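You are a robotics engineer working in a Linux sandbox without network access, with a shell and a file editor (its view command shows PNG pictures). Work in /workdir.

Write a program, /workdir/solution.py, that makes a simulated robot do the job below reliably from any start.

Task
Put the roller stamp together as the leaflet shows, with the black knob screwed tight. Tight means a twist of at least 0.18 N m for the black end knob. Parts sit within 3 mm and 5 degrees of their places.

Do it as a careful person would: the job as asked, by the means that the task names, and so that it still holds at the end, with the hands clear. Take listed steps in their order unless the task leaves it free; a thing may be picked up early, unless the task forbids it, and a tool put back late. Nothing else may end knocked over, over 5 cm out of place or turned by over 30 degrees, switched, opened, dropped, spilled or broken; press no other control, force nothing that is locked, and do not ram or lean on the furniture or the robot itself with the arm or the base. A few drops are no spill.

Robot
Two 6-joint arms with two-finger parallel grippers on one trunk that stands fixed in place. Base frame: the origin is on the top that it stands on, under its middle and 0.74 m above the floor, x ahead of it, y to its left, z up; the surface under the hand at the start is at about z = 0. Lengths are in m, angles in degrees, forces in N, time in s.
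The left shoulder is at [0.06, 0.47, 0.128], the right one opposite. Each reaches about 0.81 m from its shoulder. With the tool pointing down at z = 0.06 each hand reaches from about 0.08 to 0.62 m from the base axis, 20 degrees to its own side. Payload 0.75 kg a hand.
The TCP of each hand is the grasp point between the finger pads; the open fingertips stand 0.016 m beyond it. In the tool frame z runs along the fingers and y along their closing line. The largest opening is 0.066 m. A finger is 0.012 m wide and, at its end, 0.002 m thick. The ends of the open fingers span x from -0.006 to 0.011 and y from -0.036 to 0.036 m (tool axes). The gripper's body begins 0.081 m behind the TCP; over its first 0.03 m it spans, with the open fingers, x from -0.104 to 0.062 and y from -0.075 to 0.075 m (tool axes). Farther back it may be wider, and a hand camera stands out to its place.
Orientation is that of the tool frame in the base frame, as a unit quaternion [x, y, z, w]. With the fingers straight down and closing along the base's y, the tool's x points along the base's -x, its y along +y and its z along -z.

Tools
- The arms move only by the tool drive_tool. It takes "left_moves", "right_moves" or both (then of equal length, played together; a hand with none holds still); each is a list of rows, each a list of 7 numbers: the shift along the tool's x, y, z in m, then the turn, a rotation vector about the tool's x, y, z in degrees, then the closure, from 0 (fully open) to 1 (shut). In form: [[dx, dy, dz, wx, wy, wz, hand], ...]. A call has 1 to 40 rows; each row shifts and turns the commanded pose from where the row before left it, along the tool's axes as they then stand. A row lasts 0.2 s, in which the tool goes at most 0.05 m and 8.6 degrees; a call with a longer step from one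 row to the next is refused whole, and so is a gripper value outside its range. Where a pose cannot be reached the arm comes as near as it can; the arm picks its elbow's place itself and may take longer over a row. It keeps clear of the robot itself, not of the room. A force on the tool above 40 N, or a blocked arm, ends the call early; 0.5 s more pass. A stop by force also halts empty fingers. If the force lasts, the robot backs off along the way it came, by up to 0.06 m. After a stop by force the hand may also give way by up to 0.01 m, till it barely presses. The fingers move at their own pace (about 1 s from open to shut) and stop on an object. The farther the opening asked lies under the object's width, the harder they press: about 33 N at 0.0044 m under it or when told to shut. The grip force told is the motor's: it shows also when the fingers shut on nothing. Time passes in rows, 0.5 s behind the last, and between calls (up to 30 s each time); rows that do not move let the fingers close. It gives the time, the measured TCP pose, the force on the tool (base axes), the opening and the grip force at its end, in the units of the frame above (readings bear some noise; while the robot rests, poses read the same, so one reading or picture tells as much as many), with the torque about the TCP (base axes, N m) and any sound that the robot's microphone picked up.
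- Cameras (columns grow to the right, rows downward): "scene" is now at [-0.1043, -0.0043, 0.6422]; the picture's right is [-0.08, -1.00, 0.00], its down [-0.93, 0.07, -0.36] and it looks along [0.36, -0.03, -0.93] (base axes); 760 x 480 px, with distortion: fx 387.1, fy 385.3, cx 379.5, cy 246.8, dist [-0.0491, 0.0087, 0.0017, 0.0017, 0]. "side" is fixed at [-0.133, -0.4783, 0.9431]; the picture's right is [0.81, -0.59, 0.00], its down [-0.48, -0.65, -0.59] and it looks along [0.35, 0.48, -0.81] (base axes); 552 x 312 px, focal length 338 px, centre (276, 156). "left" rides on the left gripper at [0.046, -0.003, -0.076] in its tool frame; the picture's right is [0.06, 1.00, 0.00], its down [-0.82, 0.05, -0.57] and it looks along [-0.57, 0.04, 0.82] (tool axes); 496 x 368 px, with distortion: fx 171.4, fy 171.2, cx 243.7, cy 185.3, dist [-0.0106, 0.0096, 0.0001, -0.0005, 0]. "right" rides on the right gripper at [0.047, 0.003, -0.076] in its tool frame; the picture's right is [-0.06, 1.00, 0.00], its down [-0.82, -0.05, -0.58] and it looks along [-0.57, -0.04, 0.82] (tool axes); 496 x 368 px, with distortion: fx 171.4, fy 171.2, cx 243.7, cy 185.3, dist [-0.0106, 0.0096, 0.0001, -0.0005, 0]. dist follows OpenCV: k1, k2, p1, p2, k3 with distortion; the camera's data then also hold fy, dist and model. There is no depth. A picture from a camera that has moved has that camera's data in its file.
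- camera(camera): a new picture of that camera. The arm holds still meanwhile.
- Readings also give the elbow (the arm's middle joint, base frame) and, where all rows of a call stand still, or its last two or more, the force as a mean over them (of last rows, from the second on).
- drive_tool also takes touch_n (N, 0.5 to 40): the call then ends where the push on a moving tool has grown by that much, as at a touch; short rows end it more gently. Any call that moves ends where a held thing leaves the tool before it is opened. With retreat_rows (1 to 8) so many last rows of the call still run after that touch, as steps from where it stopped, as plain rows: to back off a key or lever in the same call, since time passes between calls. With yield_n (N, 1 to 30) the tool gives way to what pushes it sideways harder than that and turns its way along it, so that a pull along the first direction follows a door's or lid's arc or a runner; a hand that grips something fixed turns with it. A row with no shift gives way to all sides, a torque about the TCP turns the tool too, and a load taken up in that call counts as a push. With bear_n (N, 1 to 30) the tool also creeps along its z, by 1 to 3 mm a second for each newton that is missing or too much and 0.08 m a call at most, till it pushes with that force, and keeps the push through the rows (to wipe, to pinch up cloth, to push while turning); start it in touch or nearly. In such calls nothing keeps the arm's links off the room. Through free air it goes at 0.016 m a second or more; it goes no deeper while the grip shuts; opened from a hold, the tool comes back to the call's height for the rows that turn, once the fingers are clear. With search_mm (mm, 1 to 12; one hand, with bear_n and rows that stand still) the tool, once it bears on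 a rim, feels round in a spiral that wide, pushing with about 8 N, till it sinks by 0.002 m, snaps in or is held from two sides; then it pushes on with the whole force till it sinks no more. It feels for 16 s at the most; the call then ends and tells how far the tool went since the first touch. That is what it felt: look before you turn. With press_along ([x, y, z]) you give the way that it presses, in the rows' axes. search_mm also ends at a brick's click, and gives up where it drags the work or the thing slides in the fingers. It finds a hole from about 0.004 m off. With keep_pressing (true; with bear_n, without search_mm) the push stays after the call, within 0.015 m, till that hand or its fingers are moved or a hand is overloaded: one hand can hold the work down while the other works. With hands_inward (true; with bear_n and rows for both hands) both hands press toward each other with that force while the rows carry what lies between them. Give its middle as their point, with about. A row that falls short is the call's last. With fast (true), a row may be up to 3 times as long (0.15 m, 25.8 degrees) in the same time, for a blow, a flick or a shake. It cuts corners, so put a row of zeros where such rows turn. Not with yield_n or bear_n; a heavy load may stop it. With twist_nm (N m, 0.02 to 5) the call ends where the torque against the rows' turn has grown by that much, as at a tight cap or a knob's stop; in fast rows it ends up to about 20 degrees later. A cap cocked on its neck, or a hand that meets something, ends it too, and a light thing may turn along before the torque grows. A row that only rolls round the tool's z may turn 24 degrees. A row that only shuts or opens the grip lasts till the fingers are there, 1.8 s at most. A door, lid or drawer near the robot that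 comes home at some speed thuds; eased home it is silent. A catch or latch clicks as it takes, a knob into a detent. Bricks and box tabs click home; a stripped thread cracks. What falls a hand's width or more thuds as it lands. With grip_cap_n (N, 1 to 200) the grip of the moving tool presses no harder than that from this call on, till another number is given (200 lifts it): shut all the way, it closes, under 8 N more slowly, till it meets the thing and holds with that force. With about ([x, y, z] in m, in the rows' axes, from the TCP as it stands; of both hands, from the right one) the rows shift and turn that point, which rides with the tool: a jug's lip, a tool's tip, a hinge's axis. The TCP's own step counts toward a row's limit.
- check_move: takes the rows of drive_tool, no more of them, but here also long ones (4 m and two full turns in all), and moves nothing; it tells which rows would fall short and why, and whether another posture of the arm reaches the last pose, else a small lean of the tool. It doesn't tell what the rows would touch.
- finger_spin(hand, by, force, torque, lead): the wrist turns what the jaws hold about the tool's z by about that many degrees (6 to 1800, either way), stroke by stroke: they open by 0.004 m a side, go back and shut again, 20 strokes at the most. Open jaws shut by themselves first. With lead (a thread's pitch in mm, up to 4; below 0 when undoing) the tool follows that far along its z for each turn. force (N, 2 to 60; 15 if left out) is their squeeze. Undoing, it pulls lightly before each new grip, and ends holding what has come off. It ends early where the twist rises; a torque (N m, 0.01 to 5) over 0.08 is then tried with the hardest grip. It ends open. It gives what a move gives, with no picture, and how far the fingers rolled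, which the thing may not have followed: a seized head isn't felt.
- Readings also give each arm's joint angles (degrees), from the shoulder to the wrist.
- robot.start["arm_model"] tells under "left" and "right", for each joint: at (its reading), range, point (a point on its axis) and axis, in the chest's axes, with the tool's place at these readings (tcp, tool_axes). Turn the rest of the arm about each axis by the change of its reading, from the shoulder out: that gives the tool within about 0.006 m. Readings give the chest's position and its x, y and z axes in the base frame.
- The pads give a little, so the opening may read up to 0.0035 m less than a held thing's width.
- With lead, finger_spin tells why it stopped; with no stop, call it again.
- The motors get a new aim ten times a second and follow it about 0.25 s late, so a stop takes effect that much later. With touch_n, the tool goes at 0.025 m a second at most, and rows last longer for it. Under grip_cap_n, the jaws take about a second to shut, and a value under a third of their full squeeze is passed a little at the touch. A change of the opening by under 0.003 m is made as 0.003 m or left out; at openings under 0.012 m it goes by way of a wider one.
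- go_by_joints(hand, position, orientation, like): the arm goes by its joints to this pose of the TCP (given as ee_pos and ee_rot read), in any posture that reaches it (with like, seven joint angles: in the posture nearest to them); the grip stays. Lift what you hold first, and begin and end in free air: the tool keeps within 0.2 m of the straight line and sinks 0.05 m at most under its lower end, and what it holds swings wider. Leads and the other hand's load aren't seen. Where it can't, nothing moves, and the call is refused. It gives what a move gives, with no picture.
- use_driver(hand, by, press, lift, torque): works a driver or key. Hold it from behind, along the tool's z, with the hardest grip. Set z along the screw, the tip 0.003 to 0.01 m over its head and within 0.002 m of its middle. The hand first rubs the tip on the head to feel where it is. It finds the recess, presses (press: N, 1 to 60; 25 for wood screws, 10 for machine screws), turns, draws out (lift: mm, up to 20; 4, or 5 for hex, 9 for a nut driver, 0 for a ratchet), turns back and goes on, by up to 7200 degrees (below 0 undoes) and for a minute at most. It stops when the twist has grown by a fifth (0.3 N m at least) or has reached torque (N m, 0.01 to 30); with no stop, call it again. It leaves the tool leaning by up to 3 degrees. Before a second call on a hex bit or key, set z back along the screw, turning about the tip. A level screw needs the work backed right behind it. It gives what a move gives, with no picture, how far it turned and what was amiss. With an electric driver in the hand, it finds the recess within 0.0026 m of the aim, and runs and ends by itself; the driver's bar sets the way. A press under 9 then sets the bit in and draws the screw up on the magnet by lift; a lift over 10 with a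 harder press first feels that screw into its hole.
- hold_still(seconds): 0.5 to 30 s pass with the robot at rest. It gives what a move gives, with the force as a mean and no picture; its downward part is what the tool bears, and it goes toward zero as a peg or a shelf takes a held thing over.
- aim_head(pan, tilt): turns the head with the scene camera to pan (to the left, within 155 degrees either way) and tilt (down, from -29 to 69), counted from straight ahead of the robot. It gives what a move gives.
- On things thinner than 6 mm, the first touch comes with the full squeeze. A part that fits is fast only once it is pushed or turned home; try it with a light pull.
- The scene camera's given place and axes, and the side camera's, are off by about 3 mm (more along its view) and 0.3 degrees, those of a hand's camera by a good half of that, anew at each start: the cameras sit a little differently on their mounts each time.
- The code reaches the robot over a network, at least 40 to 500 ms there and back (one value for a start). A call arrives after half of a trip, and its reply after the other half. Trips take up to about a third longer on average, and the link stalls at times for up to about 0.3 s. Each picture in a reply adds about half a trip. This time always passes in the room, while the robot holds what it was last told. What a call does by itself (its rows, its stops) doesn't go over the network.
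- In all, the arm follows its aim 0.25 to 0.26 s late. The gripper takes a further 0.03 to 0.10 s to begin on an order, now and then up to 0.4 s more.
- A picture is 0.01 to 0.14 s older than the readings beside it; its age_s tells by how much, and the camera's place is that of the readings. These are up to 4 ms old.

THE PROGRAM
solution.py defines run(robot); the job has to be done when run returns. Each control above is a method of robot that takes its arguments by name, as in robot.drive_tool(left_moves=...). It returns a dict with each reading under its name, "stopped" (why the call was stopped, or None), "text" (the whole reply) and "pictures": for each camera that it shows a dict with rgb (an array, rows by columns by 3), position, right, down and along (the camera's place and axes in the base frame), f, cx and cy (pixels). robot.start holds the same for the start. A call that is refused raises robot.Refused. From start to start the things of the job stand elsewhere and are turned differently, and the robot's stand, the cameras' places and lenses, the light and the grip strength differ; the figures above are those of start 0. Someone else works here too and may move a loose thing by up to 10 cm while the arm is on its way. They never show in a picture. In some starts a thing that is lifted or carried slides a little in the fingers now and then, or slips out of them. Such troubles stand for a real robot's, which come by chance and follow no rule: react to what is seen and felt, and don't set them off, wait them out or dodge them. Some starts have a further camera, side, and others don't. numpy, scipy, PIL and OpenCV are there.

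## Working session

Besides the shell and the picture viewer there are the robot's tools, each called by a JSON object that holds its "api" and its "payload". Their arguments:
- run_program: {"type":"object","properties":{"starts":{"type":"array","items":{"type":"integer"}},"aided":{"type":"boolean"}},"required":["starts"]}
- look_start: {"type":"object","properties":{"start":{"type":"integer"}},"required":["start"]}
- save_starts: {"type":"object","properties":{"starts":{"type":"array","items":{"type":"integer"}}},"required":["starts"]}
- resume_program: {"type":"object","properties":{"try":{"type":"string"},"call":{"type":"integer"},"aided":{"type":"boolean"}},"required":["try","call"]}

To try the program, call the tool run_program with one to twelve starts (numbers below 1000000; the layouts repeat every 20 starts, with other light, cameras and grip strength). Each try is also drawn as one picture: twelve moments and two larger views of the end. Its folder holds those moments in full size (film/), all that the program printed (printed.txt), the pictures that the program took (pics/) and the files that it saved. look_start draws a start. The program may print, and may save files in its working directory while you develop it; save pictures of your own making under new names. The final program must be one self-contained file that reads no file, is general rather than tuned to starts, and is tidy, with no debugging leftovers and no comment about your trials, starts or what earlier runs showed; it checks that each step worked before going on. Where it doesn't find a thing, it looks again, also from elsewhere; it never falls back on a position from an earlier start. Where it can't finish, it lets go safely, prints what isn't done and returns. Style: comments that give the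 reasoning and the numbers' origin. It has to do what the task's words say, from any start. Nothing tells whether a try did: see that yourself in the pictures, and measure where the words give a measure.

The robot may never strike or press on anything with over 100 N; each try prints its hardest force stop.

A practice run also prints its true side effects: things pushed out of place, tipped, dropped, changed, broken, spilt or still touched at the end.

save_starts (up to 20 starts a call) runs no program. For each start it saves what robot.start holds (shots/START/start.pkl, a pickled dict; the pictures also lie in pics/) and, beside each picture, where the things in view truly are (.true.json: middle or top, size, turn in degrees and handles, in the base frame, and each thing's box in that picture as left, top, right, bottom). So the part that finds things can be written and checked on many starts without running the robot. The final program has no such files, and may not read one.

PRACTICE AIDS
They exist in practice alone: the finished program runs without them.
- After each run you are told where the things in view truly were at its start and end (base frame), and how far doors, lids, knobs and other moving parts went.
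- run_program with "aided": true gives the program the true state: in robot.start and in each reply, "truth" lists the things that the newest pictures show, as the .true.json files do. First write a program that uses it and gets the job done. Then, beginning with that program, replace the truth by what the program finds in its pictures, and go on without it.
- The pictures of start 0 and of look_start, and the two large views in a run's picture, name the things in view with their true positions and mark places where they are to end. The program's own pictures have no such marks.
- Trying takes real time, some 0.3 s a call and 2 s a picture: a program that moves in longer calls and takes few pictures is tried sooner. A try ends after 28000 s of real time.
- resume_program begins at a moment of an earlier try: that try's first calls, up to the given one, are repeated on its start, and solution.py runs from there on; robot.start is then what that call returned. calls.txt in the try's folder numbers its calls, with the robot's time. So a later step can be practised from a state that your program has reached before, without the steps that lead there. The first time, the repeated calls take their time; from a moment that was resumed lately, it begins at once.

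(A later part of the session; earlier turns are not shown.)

View /workdir/tmp/a.png

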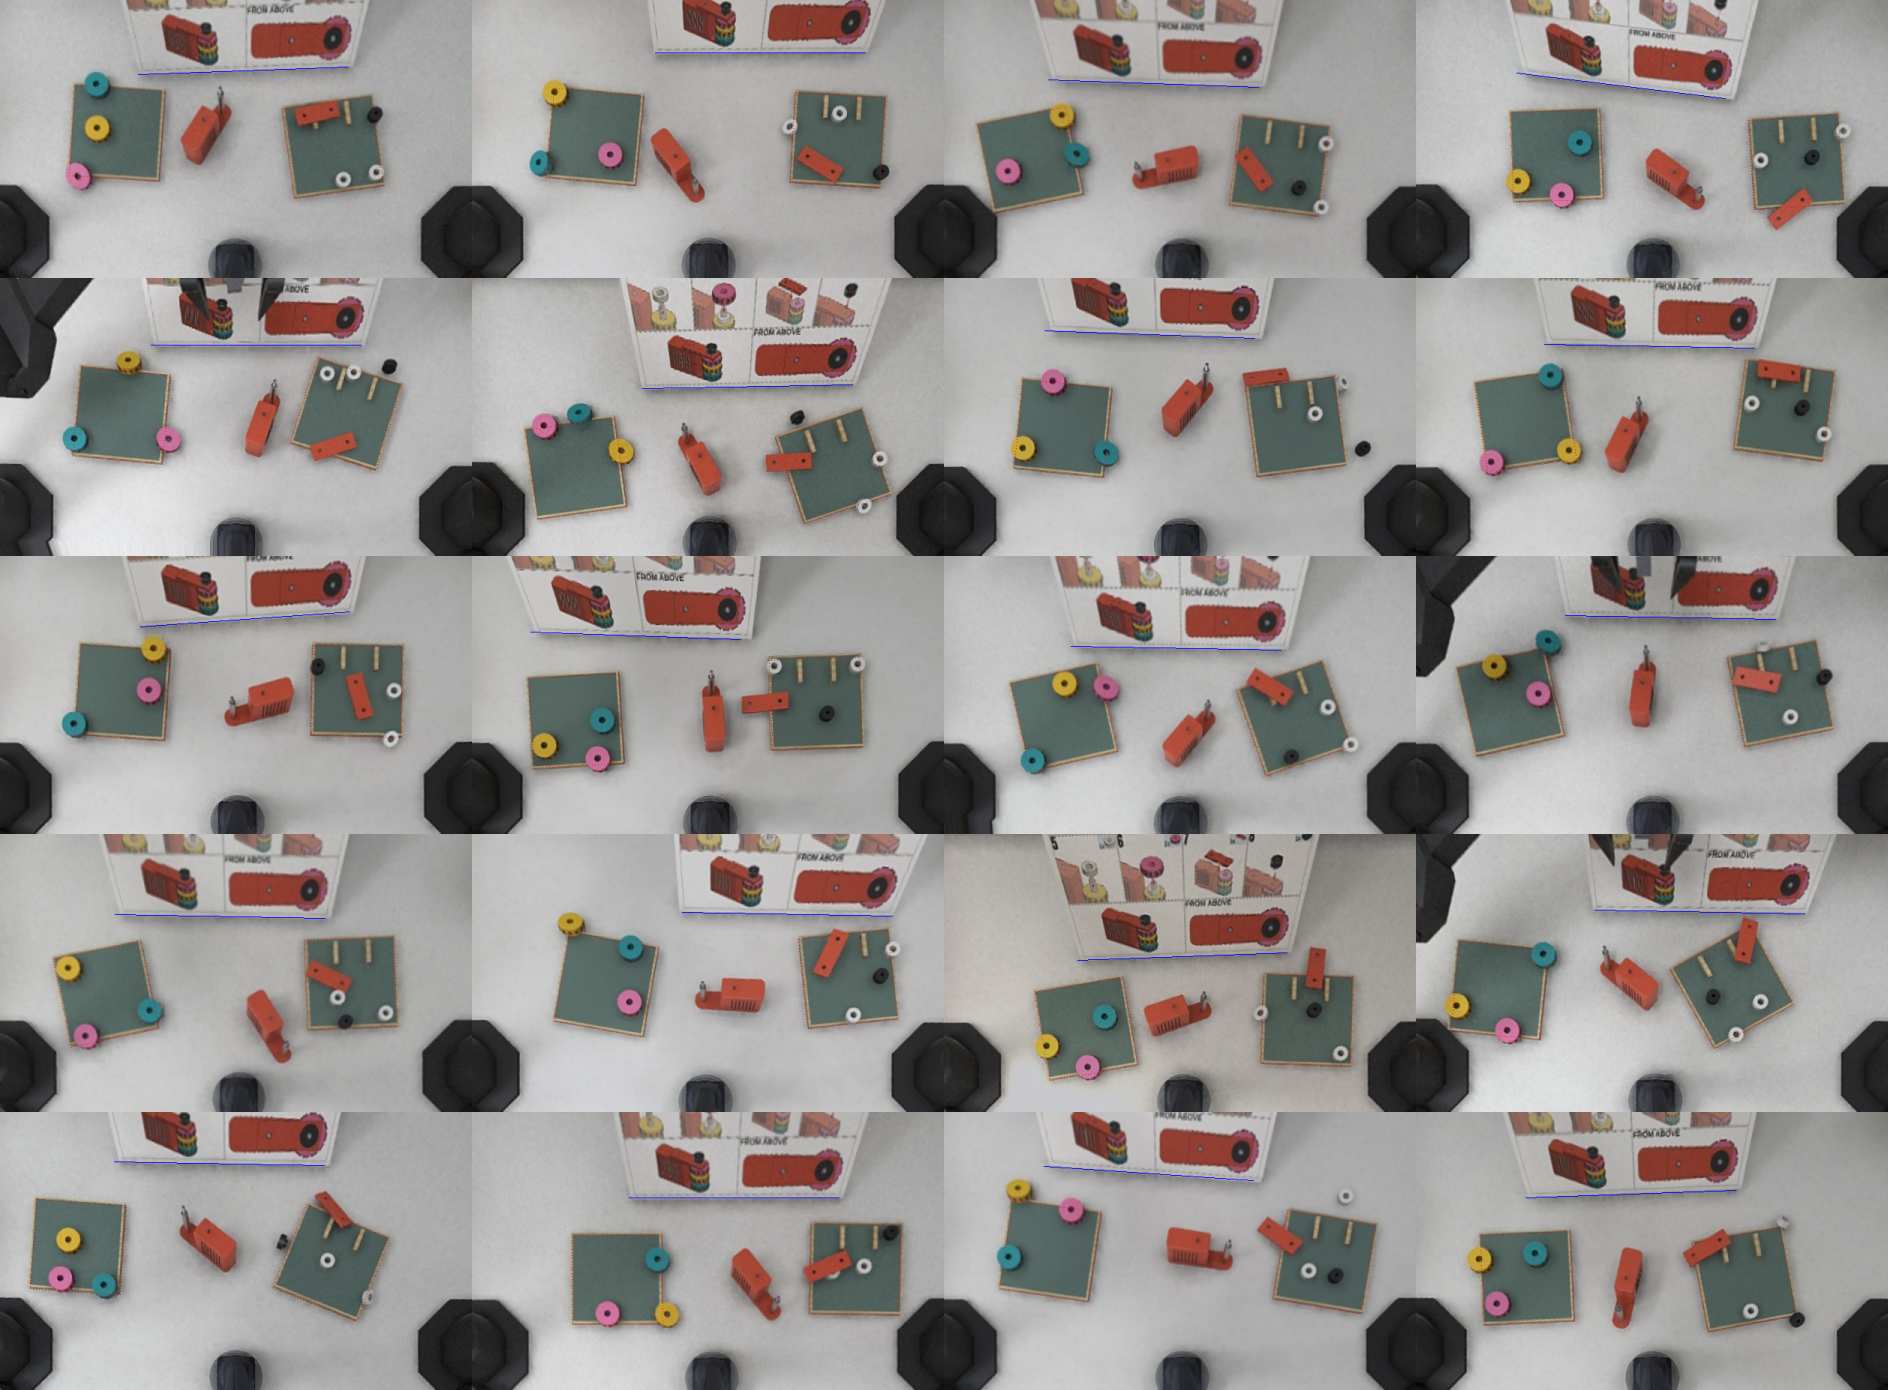

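```bash
cd /workdir; ls; ls src dev; wc -l src/*; cat src/a_geom.py src/b_view.py
```

```text
dev
pics
runs
shots
solution.py
src
start0
tmp
dev:
backl.py
col.py
dbg.py
e1.py
e2.py
e3.py
e4.py
fing.py
fing2.py
fitbody.py
fitkin.py
fitplay.py
kin.py
lay.py
lib0.py
lib1.py
mont.py
off.py
t1.py
t2.py
t3.py
t4.py
t5.py
t6.py
t7.py
vis0.py

src:
a_geom.py
b_view.py
c_arm.py
d_things.py
   76 src/a_geom.py
  232 src/b_view.py
  193 src/c_arm.py
  180 src/d_things.py
  681 total
import cv2
import numpy as np
from scipy import ndimage
from scipy.optimize import least_squares
from scipy.spatial.transform import Rotation

MM = 0.001
DEG = np.pi / 180
X, Y, Z = np.eye(3)
inv = np.linalg.inv
norm = np.linalg.norm


# ---------------------------------------------------------------- geometry

def unit(v):
    return v / np.maximum(norm(v, axis=-1, keepdims=True), 1e-12)


def pose(rotation=np.eye(3), place=(0, 0, 0)):
    matrix = np.eye(4)
    matrix[:3, :3], matrix[:3, 3] = rotation, place
    return matrix


def shift(vector):
    return pose(place=vector)


def turn(vector):
    """Rotation matrix of a rotation vector."""
    return cv2.Rodrigues(np.asarray(vector, float))[0]


def turn_vector(rotation):
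    return Rotation.from_matrix(rotation).as_rotvec()


def turn_onto(a, b):
    """The smallest rotation that takes direction a to direction b."""
    return turn(unit(np.cross(a, b)) * angle_between(a, b))


def angle_between(a, b):
    return np.arctan2(norm(np.cross(a, b)), np.dot(a, b))


def heading(direction):
    return np.arctan2(direction[1], direction[0])


def wrapped(angle):
    return (angle + np.pi) % (2 * np.pi) - np.pi


def apply(matrix, points):
    return np.asarray(points) @ matrix[:3, :3].T + matrix[:3, 3]


def moved(matrix, step):
    """The pose shifted by step[:3] and turned about its own origin by step[3:], both in base axes."""
    return pose(turn(step[3:6]) @ matrix[:3, :3], matrix[:3, 3] + step[:3])


def gap(start, end):
    """The step that moved() needs to get from one pose to another."""
    return np.r_[end[:3, 3] - start[:3, 3], turn_vector(end[:3, :3] @ start[:3, :3].T)]


def upright(place, yaw=0.0):
    return pose(turn(Z * yaw), place)


def pointing_down(camera_side, lean=0.0):
    """Tool axes with the fingers down and the camera toward a heading; lean swings the tips to the camera's side."""
    return turn(Z * camera_side) @ np.diag([1.0, -1.0, -1.0]) @ turn(Y * lean)


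# ---------------------------------------------------------------- pictures

def tint(red, green, blue, spread, palest=0.55):
    """A test for a material by its share of each colour, which shadows leave alone and gloss only pales."""
    hue = np.array([red, green, blue], np.float32) - 1 / 3

    def likeness(rgb):
        off = (rgb + 0.01) / (rgb.sum(-1, keepdims=True) + 0.03) - 1 / 3
        depth = np.clip(off @ hue / max(hue @ hue, 1e-9), palest, 1.4)
        return np.exp(-0.5 * ((off - depth[..., None] * hue) ** 2).sum(-1) / spread ** 2)
    return likeness


def ramp(value, zero, one):
    return np.clip((value - zero) / (one - zero), 0, 1)


# Colours as measured with the table set to (1, 1, 1).
TEAL = tint(0.15, 0.41, 0.44, 0.035, 0.65)
YELLOW = tint(0.47, 0.39, 0.14, 0.025, 0.75)
PINK = tint(0.43, 0.24, 0.33, 0.022, 0.65)
RED = tint(0.57, 0.24, 0.19, 0.025, 0.45)
FELT = tint(0.297, 0.359, 0.344, 0.014, 0.9)
GREY = tint(1 / 3, 1 / 3, 1 / 3, 0.025)


def WHITE(rgb):
    return GREY(rgb) * ramp(rgb.min(-1), 0.25, 0.7)


def BLACK(rgb):
    return ramp(rgb.max(-1), 0.48, 0.28)


class View:
    """A picture in the table's white, with the camera's lens and pose."""

    def __init__(self, picture):
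        rgb = picture["rgb"].astype(np.float32)
        sample = rgb[::4, ::4].reshape(-1, 3)
        pale = sample.min(1)
        self.rgb = rgb / np.median(sample[pale >= np.percentile(pale, 80)], axis=0).astype(np.float32)
        axes = np.array([picture["right"], picture["down"], picture["along"]]).T
        self.pose = pose(Rotation.from_matrix(axes).as_matrix(), picture["position"])
        self.lens = np.array([[picture["f"], 0, picture["cx"]],
                              [0, picture.get("fy", picture["f"]), picture["cy"]], [0, 0, 1.0]])
        self.bend = np.array(picture.get("dist", np.zeros(5)), float)
        self.covered = np.zeros(rgb.shape[:2], np.uint8)

    @property
    def eye(self):
        return self.pose[:3, 3]

    def pixels(self, points):
        """Where points of the base frame show; those far outside the field of view land off the picture."""
        local = (np.asarray(points) - self.eye) @ self.pose[:3, :3]
        depth = np.maximum(local[..., 2], 1e-4)
        x, y = np.clip(local[..., 0] / depth, -2.5, 2.5), np.clip(local[..., 1] / depth, -2.5, 2.5)
        k1, k2, p1, p2, k3 = self.bend
        r2 = np.minimum(x * x + y * y, 3.5)
        scale = 1 + r2 * (k1 + r2 * (k2 + r2 * k3))
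        bent = np.stack([x * scale + 2 * p1 * x * y + p2 * (r2 + 2 * x * x),
                         y * scale + 2 * p2 * x * y + p1 * (r2 + 2 * y * y)], -1)
        return bent * np.diag(self.lens)[:2] + self.lens[:2, 2]

    def colours(self, pixels):
        """Colours at a 2-D array of pixel places."""
        return cv2.remap(self.rgb, pixels.astype(np.float32), None, cv2.INTER_LINEAR, borderMode=cv2.BORDER_REPLICATE)

    def shows(self, pixels):
        """Which pixel places lie in the picture and not behind something known."""
        height, width = self.covered.shape
        column, row = np.round(pixels[..., 0]).astype(int), np.round(pixels[..., 1]).astype(int)
        inside = (column > 2) & (column < width - 3) & (row > 2) & (row < height - 3)
        return inside & (self.covered[np.clip(row, 0, height - 1), np.clip(column, 0, width - 1)] == 0)

    def paint(self, mask, points, margin=0):
        """Marks the convex hull of the points in a mask of the picture's size."""
        hull = cv2.convexHull(np.round(self.pixels(points) * 16).astype(np.int32))
        cv2.fillConvexPoly(mask, hull, 1, shift=4)
        if margin:
            cv2.polylines(mask, [hull], True, 1, 2 * margin, shift=4)
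        return mask


# ---------------------------------------------------------------- outlines and their fit

class Prism:
    """An upright solid over a rectangle with rounded corners; a circle is the limiting case. Sizes in mm."""

    def __init__(self, back, front, half_width, radii, bottom, top, bevel=0.0, pitch=1.5):
        corners = [(front - radii[1], 1, radii[1]), (back + radii[0], 1, radii[0]),
                   (back + radii[0], -1, radii[0]), (front - radii[1], -1, radii[1])]
        angles = np.linspace(0, 90 * DEG, 25) + np.arange(4)[:, None] * 90 * DEG
        path = np.concatenate([x + 1j * side * (half_width - radius) + (radius - bevel) * np.exp(1j * arc)
                               for (x, side, radius), arc in zip(corners, angles)])
        path, angles = np.r_[path, path[0]], np.r_[angles.ravel(), 360 * DEG]
        length = np.r_[0, np.cumsum(np.abs(np.diff(path)))]
        marks = np.linspace(0, length[-1], max(20, int(length[-1] / pitch)), endpoint=False)
        path, angles = np.interp(marks, length, path), np.interp(marks, length, angles)
        self.rim = np.c_[path.real, path.imag, 0 * marks] * MM
        self.outward = np.c_[np.cos(angles), np.sin(angles), 0 * marks]
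        self.bottom, self.top, self.bevel = (bottom + bevel) * MM, (top - bevel) * MM, bevel * MM
        self.corners = np.vstack([self.rim + self.outward * self.bevel + Z * z * MM for z in (bottom, top)])

    def edges(self, eye, kinds):
        """Points on the edges seen from the eye, and for each the direction out of the solid, across the sight line.

        Kinds: 'far' and 'near' halves of the top's rim, the 'foot', and the two 'flanks' of the silhouette.
        """
        facing = ((eye - self.rim) * self.outward).sum(1) > 0
        along = np.cross(Z, self.outward)
        above, below = eye[2] > self.top, eye[2] < self.bottom
        top, foot = self.rim + Z * self.top, self.rim + Z * self.bottom
        flanks = np.flatnonzero(facing != np.roll(facing, 1))
        heights = np.arange(self.bottom + MM, self.top - 0.5 * MM, 1.5 * MM)
        lines = {"far": (top[facing != above], along[facing != above] * (1 if above else -1)),
                 "near": (top[facing & above], along[facing & above]),
                 "foot": (foot[facing != below], along[facing != below] * (-1 if below else 1)),
                 "flanks": ((self.rim[flanks, None] + Z * heights[:, None]).reshape(-1, 3),
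                            np.repeat(np.where(facing[flanks], -1, 1), len(heights))[:, None] * Z)}
        points, tangents = (np.vstack([lines[kind][i] for kind in kinds]) for i in (0, 1))
        across = unit(np.cross(tangents, eye - points))
        return points + across * self.bevel, across

    def blocks(self, eye, points):
        """Which sight lines from the eye through the points meet the solid."""
        rays = points - eye
        normals = np.vstack([self.outward, Z, -Z])
        room = np.r_[((self.rim - eye) * self.outward).sum(1), self.top - eye[2], eye[2] - self.bottom] + self.bevel
        speed = rays @ normals.T
        with np.errstate(divide="ignore", invalid="ignore"):
            at = room / speed
        return np.where(speed < 0, at, 0).max(1) < np.where(speed > 0, at, np.inf).min(1)


def cylinder(radius, bottom, top, x=0.0):
    return Prism(x - radius, x + radius, radius, (radius, radius), bottom, top)


TOP = ("far", "near")
SILHOUETTE = ("far", "foot", "flanks")


def joined(*pieces):
    return tuple(np.vstack(column) for column in zip(*pieces))


def hollow(piece):
    """An outline with its material on the other side: a hole, or a pin in front of the material."""
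    return piece[0], -piece[1]


def clear_of(piece, eye, *solids):
    keep = ~np.any([solid.blocks(eye, piece[0] + piece[1] * 0.5 * MM) for solid in solids], axis=0)
    return piece[0][keep], piece[1][keep]


def match_edges(view, shape, placed, reach, slide=(0.0, 0.0)):
    """Seeks the picture's edge across each visible point of an outline, up to reach pixels away.

    An edge is a peak of the colour gradient that has the shape's material just inside it.
    Returns the points (base frame), their outward directions scaled to pixels per metre, the search
    directions in the picture, the offsets found (pixels) and the edges' strengths (0 to 1).
    """
    points, across = shape.outline(apply(inv(placed), view.eye))
    points, across = apply(placed, points), across @ placed[:3, :3].T
    pixels = view.pixels(points)
    stretch = (view.pixels(points + across * 1e-5) - pixels) / 1e-5
    pixels += slide
    seen = view.shows(pixels) | shape.in_hand
    points, across, pixels, stretch = points[seen], across[seen], pixels[seen], stretch[seen]
    way = unit(stretch)
    if not seen.any():
        return points, across, way, np.zeros(0), np.zeros(0)
    steps = np.arange(-reach - 3, reach + 3.01, 0.25)
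    colours = view.colours(pixels[:, None] + steps[:, None] * way[:, None])
    slope = 4 * norm(ndimage.gaussian_filter1d(colours, 2.5, axis=1, order=1, mode="nearest"), axis=2)
    before, here, after = slope[:, 11:-13], slope[:, 12:-12], slope[:, 13:-11]
    strength = here / (here + 0.08) * shape.material(colours[:, 4:-20]) * ((here >= before) & (here > after))
    best = np.arange(len(points)), np.argmax(strength * np.exp(-0.5 * (steps[12:-12] / reach) ** 2), axis=1)
    summit = 0.5 * (before - after)[best] / np.minimum((before - 2 * here + after)[best], -1e-6)
    offsets = steps[12:-12][best[1]] + 0.25 * np.clip(summit, -0.5, 0.5)
    return points, across * norm(stretch, axis=1)[:, None], way, offsets, strength[best]


class Fit:
    """The pose at which a shape's outline lies on the edges in one or more views.

    prior is the expected pose and spread its uncertainty (x, y, z, and turns about them). The last view
    is the reference; each earlier one may slide by about a pixel, the error left in its camera's pose.
    """

    def __init__(self, views, shape, prior, spread, reaches=(8, 5, 3, 2, 1.5), start=None):
        self.pose = prior if start is None else start
        extras = np.zeros((len(views), 3))
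        # Per view: the slide, and a blur's outward push on all edges (pixels).
        stiffness = np.tile([1 / 1.0, 1 / 1.0, 1 / 0.2], (len(views), 1))
        stiffness[-1, :2] = 1e3
        stiffness = np.r_[1 / np.asarray(spread), stiffness.ravel()]
        for reach in reaches:
            self.matches = [match_edges(view, shape, self.pose, reach, extra[:2]) for view, extra in zip(views, extras)]
            rows = []
            for i, (points, across, way, offsets, strength) in enumerate(self.matches):
                own = np.zeros((len(points), len(views), 3))
                own[:, i] = np.c_[way, np.ones(len(points))]
                rows.append(np.c_[across, np.cross(points - self.pose[:3, 3], across),
                                  own.reshape(len(points), extras.size), offsets - extras[i, 2], strength])
            rows = np.vstack(rows)
            slopes, offsets, strength = rows[:, :-2], rows[:, -2], rows[:, -1]
            state = np.r_[gap(prior, self.pose), extras.ravel()]
            step = np.zeros(len(state))
            for scale in reach * np.array([0.7, 0.5, 0.35, 0.25, 0.25]):
                # Neighbouring points err together, so each counts as good to twice the scale only.
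                weights = strength / (1 + ((offsets - slopes @ step) / scale) ** 2) ** 2 / (2 * scale) ** 2
                normal = slopes.T @ (slopes * weights[:, None]) + np.diag(stiffness ** 2)
                step = np.linalg.solve(normal, slopes.T @ (weights * offsets) - stiffness ** 2 * state)
            self.pose = moved(self.pose, step)
            extras += step[6:].reshape(-1, 3)
        self.count = len(offsets)
        self.extras = extras
        self.score = np.sum(strength * np.exp(-0.5 * ((offsets - slopes @ step) / 0.5) ** 2)) / max(self.count, 30)
        self.spread = np.sqrt(np.diag(inv(normal))[:6])


class Shape:
    """What a thing looks like: its outline as seen from an eye in its own frame, and its material."""

    def __init__(self, outline, material, in_hand=False):
        self.outline, self.material, self.in_hand = outline, material, in_hand
```

```bash
cd /workdir; cat src/c_arm.py src/d_things.py
```

```text
# ---------------------------------------------------------------- the arm

OPEN = 66 * MM                  # the largest opening
TIP = 16.3 * MM                 # the fingertips' ends along the tool's z
PAD = 3 * MM                    # the middle of a fingertip along the tool's x


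def finger_lines(width, side):
    """Three straight edges of a finger that its camera sees, as pairs of ends in the tool frame."""
    ends = np.array([[[-20.0, 5.1, -35.0], [-2.7, 0.3, 13.0]],
                     [[0.0, 0.0, 16.3], [5.5, 0.0, 16.3]],
                     [[8.3, 5.5, 13.0], [13.7, 15.2, -12.0]]]) * MM
    return (ends + Y * width / 2) * [1, side, 1]


def fingers_shape(width):
    def outline(eye):
        pieces = []
        for side in (1, -1):
            for (start, end), count in zip(finger_lines(width, side), (25, 10, 20)):
                points = np.linspace(start, end, count)
                pieces.append((points, unit(np.cross((start - end) * side, eye - points))))
        return joined(*pieces)
    return Shape(outline, BLACK)


class Arm:
    """One arm. Poses here are true ones: the motors' readings corrected by what the hand's camera has shown."""

    JOINTS = [0, 1, 3, 4, 5, 6]         # the third of the seven readings is a dummy

    def __init__(self, robot, side):
        self.robot, self.side = robot, side
        start = robot.start
        model = start["arm_model"][side]
        chest = pose(np.array(start["chest axes"]).T, start["chest position"])
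        self.zero = np.array(model["at"])[self.JOINTS] * DEG
        self.limits = np.array(model["range"])[self.JOINTS].T * DEG
        self.points = apply(chest, np.array(model["point"])[self.JOINTS])
        self.axes = unit(np.array(model["axis"])[self.JOINTS] @ chest[:3, :3].T)
        self.rest = chest @ pose(Rotation.from_matrix(np.array(model["tool_axes"]).T).as_matrix(), model["tcp"])
        self.base = self.points[0] * [1, 1, 0]
        self.offset, self.sag = np.zeros(6), np.zeros(6)
        # Friction leaves each joint this far behind its command; lag is where in that play it now stands.
        self.play = np.array([0.28, 0.8, 0.53, 0.16, 0.13, 0.31]) * DEG
        self.lag = np.zeros(6)
        self.closure = 0.0
        self.mount = None
        self.read(start)

    def chain(self, joints):
        """The tool's pose at these joint angles, and its Jacobian."""
        rotation, place, axes, points = np.eye(3), np.zeros(3), [], []
        for axis, point, angle in zip(self.axes, self.points, joints - self.zero):
            axes.append(rotation @ axis)
            points.append(rotation @ point + place)
            rotation = rotation @ turn(axis * angle)
            place = points[-1] - rotation @ point
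        tool = pose(rotation, place) @ self.rest
        return tool, np.c_[np.cross(axes, tool[:3, 3] - np.array(points)), axes].T

    def true_pose(self, joints):
        """Each joint is off by a constant, and bends with the lever that gravity has on it."""
        return self.chain(joints + self.offset + self.sag * self.chain(joints)[1][2])

    def read(self, reply):
        """Takes in a reply. The joints read to 0.1 degrees only, so the finer TCP reading sharpens them."""
        self.reply = reply
        self.width = reply[self.side + "_gripper_width"]
        joints = np.array(reply[self.side + "_joint angles"])[self.JOINTS] * DEG
        told = pose(Rotation.from_quat(reply[self.side + "_ee_rot"]).as_matrix(), reply[self.side + "_ee_pos"])
        tool, jacobian = self.chain(joints)
        trust = np.repeat([10.0, 0.7], 3)
        self.joints = joints + np.linalg.lstsq(np.vstack([jacobian * trust[:, None], np.eye(6)]),
                                               np.r_[gap(tool, told) * trust, np.zeros(6)], rcond=None)[0]

    @property
    def pose(self):
        return self.true_pose(self.joints)[0]

    def solve(self, goal, joints=None):
        """Joint angles for a pose, elbow up and a little inside the joints' ranges, or None."""
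        if joints is None:
            joints = self.zero.copy()
            joints[0] += wrapped(heading(goal[:3, 3] - 0.2 * goal[:3, 2] - self.base)
                                 - heading(self.rest[:3, 3] - self.base)) * self.axes[0, 2]
            tool = self.chain(joints)[0]
            joints[5] += turn_vector(tool[:3, :3].T @ turn_onto(goal[:3, 2], tool[:3, 2]) @ goal[:3, :3])[2]
        for _ in range(25):
            tool, jacobian = self.true_pose(joints)
            error = gap(tool, goal)
            if np.abs(error).max() < 2e-5:
                joints = wrapped(joints)
                inside = np.all(joints > self.limits[0] + 2 * DEG) and np.all(joints < self.limits[1] - 2 * DEG)
                return joints if inside else None
            step = np.linalg.solve(jacobian.T @ jacobian + 1e-5 * np.eye(6), jacobian.T @ error)
            joints = joints + step / max(1, np.abs(step).max() / 0.4)
        return None

    def drive(self, rows, **options):
        """Sends rows of six numbers, with the present closure."""
        rows = [[float(value) for value in (*row, self.closure)] for row in rows]
        for first in range(0, len(rows), 40):
            self.read(self.robot.drive_tool(**{self.side + "_moves": rows[first:first + 40]}, **options))
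            if self.reply["stopped"]:
                break
        return self.reply["stopped"]

    def move(self, goal, stride=30 * MM, **options):
        """One straight move, with each joint's command led by its play. Returns why it was stopped, if it was."""
        start, first, last = self.pose, self.joints, self.solve(goal)
        if last is None:
            raise Trouble(f"the {self.side} hand can't reach {np.round(goal[:3, 3], 3)}")
        count = int(max(norm(gap(start, goal)[:3]) / stride, np.abs(last - first).max() / (6 * DEG))) + 1
        joints, lag, rows = first, self.lag, []
        aim = self.chain(joints + lag)[0]
        for share in np.linspace(0, 1, count + 1)[1:]:
            # The orientation follows the joints' own way, so the wrist never turns through its stop.
            between = first + share * (last - first)
            on_line = pose(self.true_pose(between)[0][:3, :3], start[:3, 3] + share * (goal[:3, 3] - start[:3, 3]))
            reached = self.solve(on_line, between)
            reached = between if reached is None else reached
            lag, joints = np.clip(lag + 40 * (reached - joints), -self.play, self.play), reached
            step = inv(aim) @ self.chain(joints + lag)[0]
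            aim = aim @ step
            spin = turn_vector(step[:3, :3])
            parts = int(max(norm(step[:3, 3]) / (49 * MM), norm(spin) / (8.5 * DEG))) + 1
            rows += [[*(turn(-spin * i / parts) @ step[:3, 3] / parts), *(spin / parts / DEG)] for i in range(parts)]
        old_lag = self.lag
        stopped = self.drive(rows, **options)
        # A joint that has moved sits at the end of its play; one that hasn't took the command up in the play.
        went = np.abs(self.joints - first) > 0.06 * DEG
        self.lag = np.where(went, np.where(lag * (last - first) > 0, np.sign(self.joints - first), np.sign(lag)) * self.play,
                            np.clip(lag + last - self.joints, -self.play, self.play))
        LOG.append(dict(side=self.side, first=first, last=last, q=self.joints, lag0=old_lag, lag=lag, err=gap(goal, self.pose)))  # dev
        return stopped

    def go(self, goal, within=2 * MM, **options):
        """Moves in free air until the tool is that near to the goal."""
        for _ in range(5):
            stopped = self.move(goal, **options)
            if stopped:
                raise Trouble(f"the {self.side} hand was stopped: {stopped}")
            error = gap(goal, self.pose)
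            if norm(error[:3]) < within and norm(error[3:]) < within / (80 * MM):
                break

    def set_fingers(self, width, **options):
        self.closure = float(np.clip(1 - width / OPEN, 0, 1))
        self.drive([np.zeros(6)] * 2, **options)

    def look(self):
        """A picture of the hand's camera, at its true pose and with the fingers marked as covering it."""
        view = View(self.robot.camera(camera=self.side)["pictures"][self.side])
        if self.mount is None:
            # The camera sits a millimetre or two off its told place; the fingers in its picture show how.
            view.pose = inv(self.chain(self.joints)[0]) @ view.pose
            fingers = Fit([view], fingers_shape(self.width), np.eye(4), [2 * MM] * 3 + [0.2 * DEG] * 3,
                          (12, 8, 5, 3, 2, 1.5))
            self.mount = inv(fingers.pose) @ view.pose
        view.pose, view.joints = self.pose @ self.mount, self.joints
        for side in (1, -1):
            root = np.array([[-25, 8, -50], [25, 20, -35], [30, 30, -40], [0, 60, -60]]) * MM + Y * self.width / 2
            tip = np.array([[7.7, 0, 16.3]]) * MM + Y * self.width / 2
            corners = np.vstack([finger_lines(self.width, side).reshape(-1, 3), np.vstack([root, tip]) * [1, side, 1]])
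            view.paint(view.covered, apply(self.pose, corners), 3)
        return view

    def calibrate(self, sightings, boards):
        """Fits the joints' offsets and sag, and the boards' places, to edges of the boards seen from many postures.

        A sighting holds the joints, a board's index, points on that board and the planes through the camera's
        eye on which they were seen (normals in camera axes).
        """
        spread = np.r_[[1 * DEG] * 3, [3 * DEG] * 3, [0.7 * DEG] * 6, np.tile([2.5 * MM, 2.5 * MM, 0.5 * DEG], len(boards))]

        def residuals(scaled):
            values = scaled * spread
            self.offset, self.sag = values[:6], values[6:12]
            placed = [moved(board, np.r_[x, y, 0, 0, 0, yaw]) for board, (x, y, yaw) in zip(boards, values[12:].reshape(-1, 3))]
            self.boards = placed
            misses = [(unit(apply(inv(self.true_pose(joints)[0] @ self.mount) @ placed[index], points)) * normals).sum(1)
                      for joints, index, points, normals in sightings]
            return np.r_[np.concatenate(misses) / (0.3 * DEG), scaled]

        best = least_squares(residuals, np.zeros(len(spread)), loss="soft_l1", max_nfev=12)
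        return np.median(np.abs(residuals(best.x)[:-len(spread)])) * 0.3 * DEG


class Trouble(Exception):
    """A step didn't work."""


# ---------------------------------------------------------------- the things (sizes in mm, measured in pictures)

# The body's frame: origin on the table under the axle, x from the block toward the axle.
BLOCK = Prism(-112.3, -34.0, 18.2, (8.3, 4.7), 0, 56.8, bevel=1.0, pitch=2.0)
TONGUE = Prism(-60, 18, 18, (2, 17), 0, 4, pitch=3.0)
AXLE = cylinder(5.5, 4, 57)
STUD = cylinder(2.65, 57, 72)
PIN = cylinder(2.2, 57, 63.7, x=-57.0)
STACK = cylinder(24, 4, 57)             # the room that the wheels take up
FELT_SQUARE = Prism(-86, 86, 86, (0.01, 0.01), 0, 9, pitch=5.0)
BOARD = Prism(-90, 90, 90, (0.01, 0.01), 0, 9, pitch=2.0)
BOARD_SHAPE = Shape(lambda eye: FELT_SQUARE.edges(eye, TOP), FELT)


class Thing(Shape):
    """A loose thing. Its frame's z is its axis; solids give its bulk, width is what the fingers close on."""

    def __init__(self, name, outline, material, solids, width):
        super().__init__(outline, material)
        self.name, self.solids, self.width = name, solids, width * MM
        self.corners = np.vstack([solid.corners for solid in solids])
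        self.half_height = self.corners[:, 2].max()
        self.pose = None


def make_body():
    def outline(eye):
        return joined(clear_of(BLOCK.edges(eye, ("far", "flanks")), eye, TONGUE), hollow(PIN.edges(eye, ("far",))))
    return Thing("body", outline, RED, [BLOCK, TONGUE, AXLE, STUD], 37)


def make_ring(name, material, radius, thickness):
    rim, bore = (cylinder(r, -thickness / 2, thickness / 2) for r in (radius, 6.2))
    return Thing(name, lambda eye: joined(rim.edges(eye, TOP), hollow(bore.edges(eye, TOP))), material, [rim], 2 * radius)


def make_plate():
    slab = Prism(-44, 44, 15.9, (1, 1), -2.5, 2.5, bevel=0.8)
    holes = [cylinder(3.6, -2.5, 2.1, x) for x in (-28.7, 28.7)]
    return Thing("side plate", lambda eye: joined(slab.edges(eye, ("far",)), *(hollow(hole.edges(eye, TOP)) for hole in holes)),
                 RED, [slab], 32)


def make_knob():
    disc, hub, bore = cylinder(12.9, -2.2, 8), cylinder(7.4, -8, -2.2), cylinder(3.0, -8, 8)

    def outline(eye):
        # The bore's mouth shows on whichever end faces the eye.
        mirror = np.array([1, 1, 1 if eye[2] > 0 else -1])
        mouth = tuple(column * mirror for column in hollow(bore.edges(eye * mirror, TOP)))
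        return joined(clear_of(disc.edges(eye, SILHOUETTE), eye, hub), clear_of(hub.edges(eye, SILHOUETTE), eye, disc), mouth)
    return Thing("knob", outline, BLACK, [disc, hub], 26)


# ---------------------------------------------------------------- finding things from above

CELL = 1.5 * MM
GRID = np.stack(np.meshgrid(np.arange(-0.06, 0.62, CELL), np.arange(-0.62, 0.62, CELL), [0.0], indexing="ij"), -1)[:, :, 0]


def cells(points):
    """(column, row) in the grid under these points."""
    return (np.asarray(points)[..., 1::-1] - GRID[0, 0, 1::-1]) / CELL


def footprint(points, mask=None, value=1):
    """Paints what lies under the points' convex hull onto a map of the grid's size."""
    mask = np.zeros(GRID.shape[:2], np.float32) if mask is None else mask
    return cv2.fillConvexPoly(mask, cv2.convexHull(np.round(cells(points) * 16).astype(np.int32)), float(value), shift=4)


def from_above(view, height):
    """The picture laid onto the grid at that height, and where it has anything to show."""
    pixels = view.pixels(GRID + Z * height)
    return view.colours(pixels), view.shows(pixels)


def stencil(outline_points):
    """A kernel that takes the mean over a convex outline round the origin."""
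    size = int(np.abs(outline_points[:, :2]).max() / CELL) + 8
    hull = cv2.convexHull(np.round((outline_points[:, 1::-1] / CELL + size) * 16).astype(np.int32))
    return cv2.fillConvexPoly(np.zeros((2 * size + 1,) * 2, np.float32), hull, 1.0, shift=4)


def blob_score(likeness, mask, border=0.5):
    """How fully the material fills the mask at each place, less a share of how much of it lies just outside."""
    outside = cv2.dilate(mask, np.ones((11, 11))) - cv2.dilate(mask, np.ones((5, 5)))
    return cv2.filter2D(likeness.astype(np.float32), -1, mask / mask.sum() - border * outside / outside.sum())


def peaks(score, least, count=4):
    """The best places of a score map, 2 cm apart at least, as (row, column)."""
    score, found = score.copy(), []
    while len(found) < count and score.max() > least:
        row, column = np.unravel_index(np.argmax(score), score.shape)
        found.append((row, column))
        cv2.circle(score, (int(column), int(row)), int(20 * MM / CELL), 0, -1)
    return found


def find_boards(view):
    """The two felt-covered boards, the left one first."""
    rgb, seen = from_above(view, 9 * MM)
    felt = (cv2.blur(FELT(cv2.blur(rgb, (3, 3))) * (rgb.max(-1) > 0.25) * seen, (3, 3)) > 0.5).astype(np.uint8)
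    _, labels, stats, _ = cv2.connectedComponentsWithStats(felt)
    boards = []
    for label in 1 + np.argsort(-stats[1:, cv2.CC_STAT_AREA])[:4]:
        centre, size, angle = cv2.minAreaRect((GRID[labels == label][:, :2] / MM).astype(np.float32))
        if 150 < min(size) and max(size) < 200:
            guess = upright(np.r_[centre, 0] * MM, wrapped(4 * angle * DEG) / 4)
            boards.append(Fit([view], BOARD_SHAPE, guess, [10 * MM, 10 * MM, 0.1 * MM, 1e-3, 1e-3, 5 * DEG], (5, 3, 2, 1.5)).pose)
    return sorted(boards[:2], key=lambda board: -board[1, 3])


def find_leaflet(view):
    """The middle of the leaflet's foot, with x pointing under the leaflet.

    Its bottom row has a red drawing larger than any real part; the foot is the long edge from shadow
    to white a few centimetres in front of that.
    """
    rgb, seen = from_above(view, 0.0)
    _, _, stats, centres = cv2.connectedComponentsWithStats(((RED(rgb) > 0.5) & seen & (GRID[..., 0] > 0.28)).astype(np.uint8))
    wide = [i for i in range(1, len(stats)) if stats[i, cv2.CC_STAT_WIDTH] * CELL > 0.14 and stats[i, cv2.CC_STAT_AREA] * CELL ** 2 > 0.006]
    if not wide:
        return None
    drawing = GRID[tuple(np.round(centres[wide[0]][::-1]).astype(int))]
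    rise = np.clip(ndimage.gaussian_filter(rgb.min(-1), 1.5, order=(1, 0)), -0.02, 0.02)
    feet = [upright(drawing, yaw * DEG) @ shift([-ahead, 0.1, 0])
            for yaw in np.arange(-15, 15.1, 1.0) for ahead in np.arange(0.05, 0.10, CELL)]
    line = np.linspace(-0.19, 0.19, 100)[:, None] * Y
    return max(feet, key=lambda foot: ndimage.map_coordinates(rise, cells(apply(foot, line)).T[::-1], order=1).sum())


def find_body(view, body, open_ground):
    """The upright body's pose: its silhouette is tried on the red patches, turned every way."""
    height = 30 * MM
    rgb, seen = from_above(view, height)
    red = RED(rgb) * seen * open_ground
    best, found = 0.55, None
    for row, column in peaks(cv2.GaussianBlur(red.astype(np.float32), (0, 0), 12), 0.3, 2):
        window = np.s_[max(row - 90, 0):row + 90, max(column - 90, 0):column + 90]
        for yaw in np.arange(0, 360, 6) * DEG:
            trial = upright(GRID[row, column], yaw) @ shift(X * 60 * MM)
            mask = np.zeros((201, 201), np.float32)
            for solid in (BLOCK, TONGUE):
                rays = apply(trial, solid.corners) - view.eye
                shadow = view.eye + rays * (height - view.eye[2]) / rays[:, 2:]
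                hull = cv2.convexHull(np.round((cells(shadow) - [column, row] + 100) * 16).astype(np.int32))
                cv2.fillConvexPoly(mask, hull, 1.0, shift=4)
            score = blob_score(red[window], mask)
            if score.max() > best:
                at = np.unravel_index(np.argmax(score), score.shape)
                best, found = score.max(), shift(GRID[window][at] - GRID[row, column]) @ trial
    if found is None:
        return None
    return Fit([view], body, found, [4 * MM, 4 * MM, 0.1 * MM, 1e-3, 1e-3, 4 * DEG], (3, 2, 1.5)).pose


def find_part(view, part, open_ground):
    """Places where the part seems to lie, the likeliest first."""
    height = 17 * MM
    rgb, seen = from_above(view, height)
    rim, yaws = part.solids[0].corners, np.zeros(1)
    if part.material is WHITE:
        # A white ring hardly stands out from the table, but its dark hole with white all round does.
        pale = rgb.min(-1) * GREY(rgb)
        ring = [np.roll(pale, np.round(10 * MM / CELL * np.array([np.cos(a), np.sin(a)])).astype(int), (0, 1))
                for a in np.arange(12) * 30 * DEG]
        scores = [2 * (np.sort(ring, axis=0)[1:6].mean(0) - cv2.blur(rgb.max(-1), (3, 3))) + 0.25]
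    else:
        if part.material is RED:
            yaws = np.arange(0, 180, 7.5) * DEG
        likeness = part.material(rgb) * seen
        scores = [blob_score(likeness, stencil(0.9 * rim @ turn(Z * yaw).T), 0.8) for yaw in yaws]
    best = np.max(scores, axis=0) * seen * open_ground
    DEBUG[part.name] = [round(float(best[at]), 2) for at in peaks(best, 0.1)]  # dev
    return [upright(GRID[at] + Z * (height - part.half_height / 2), yaws[np.argmax([score[at] for score in scores])])
            for at in peaks(best, 0.35)]
```

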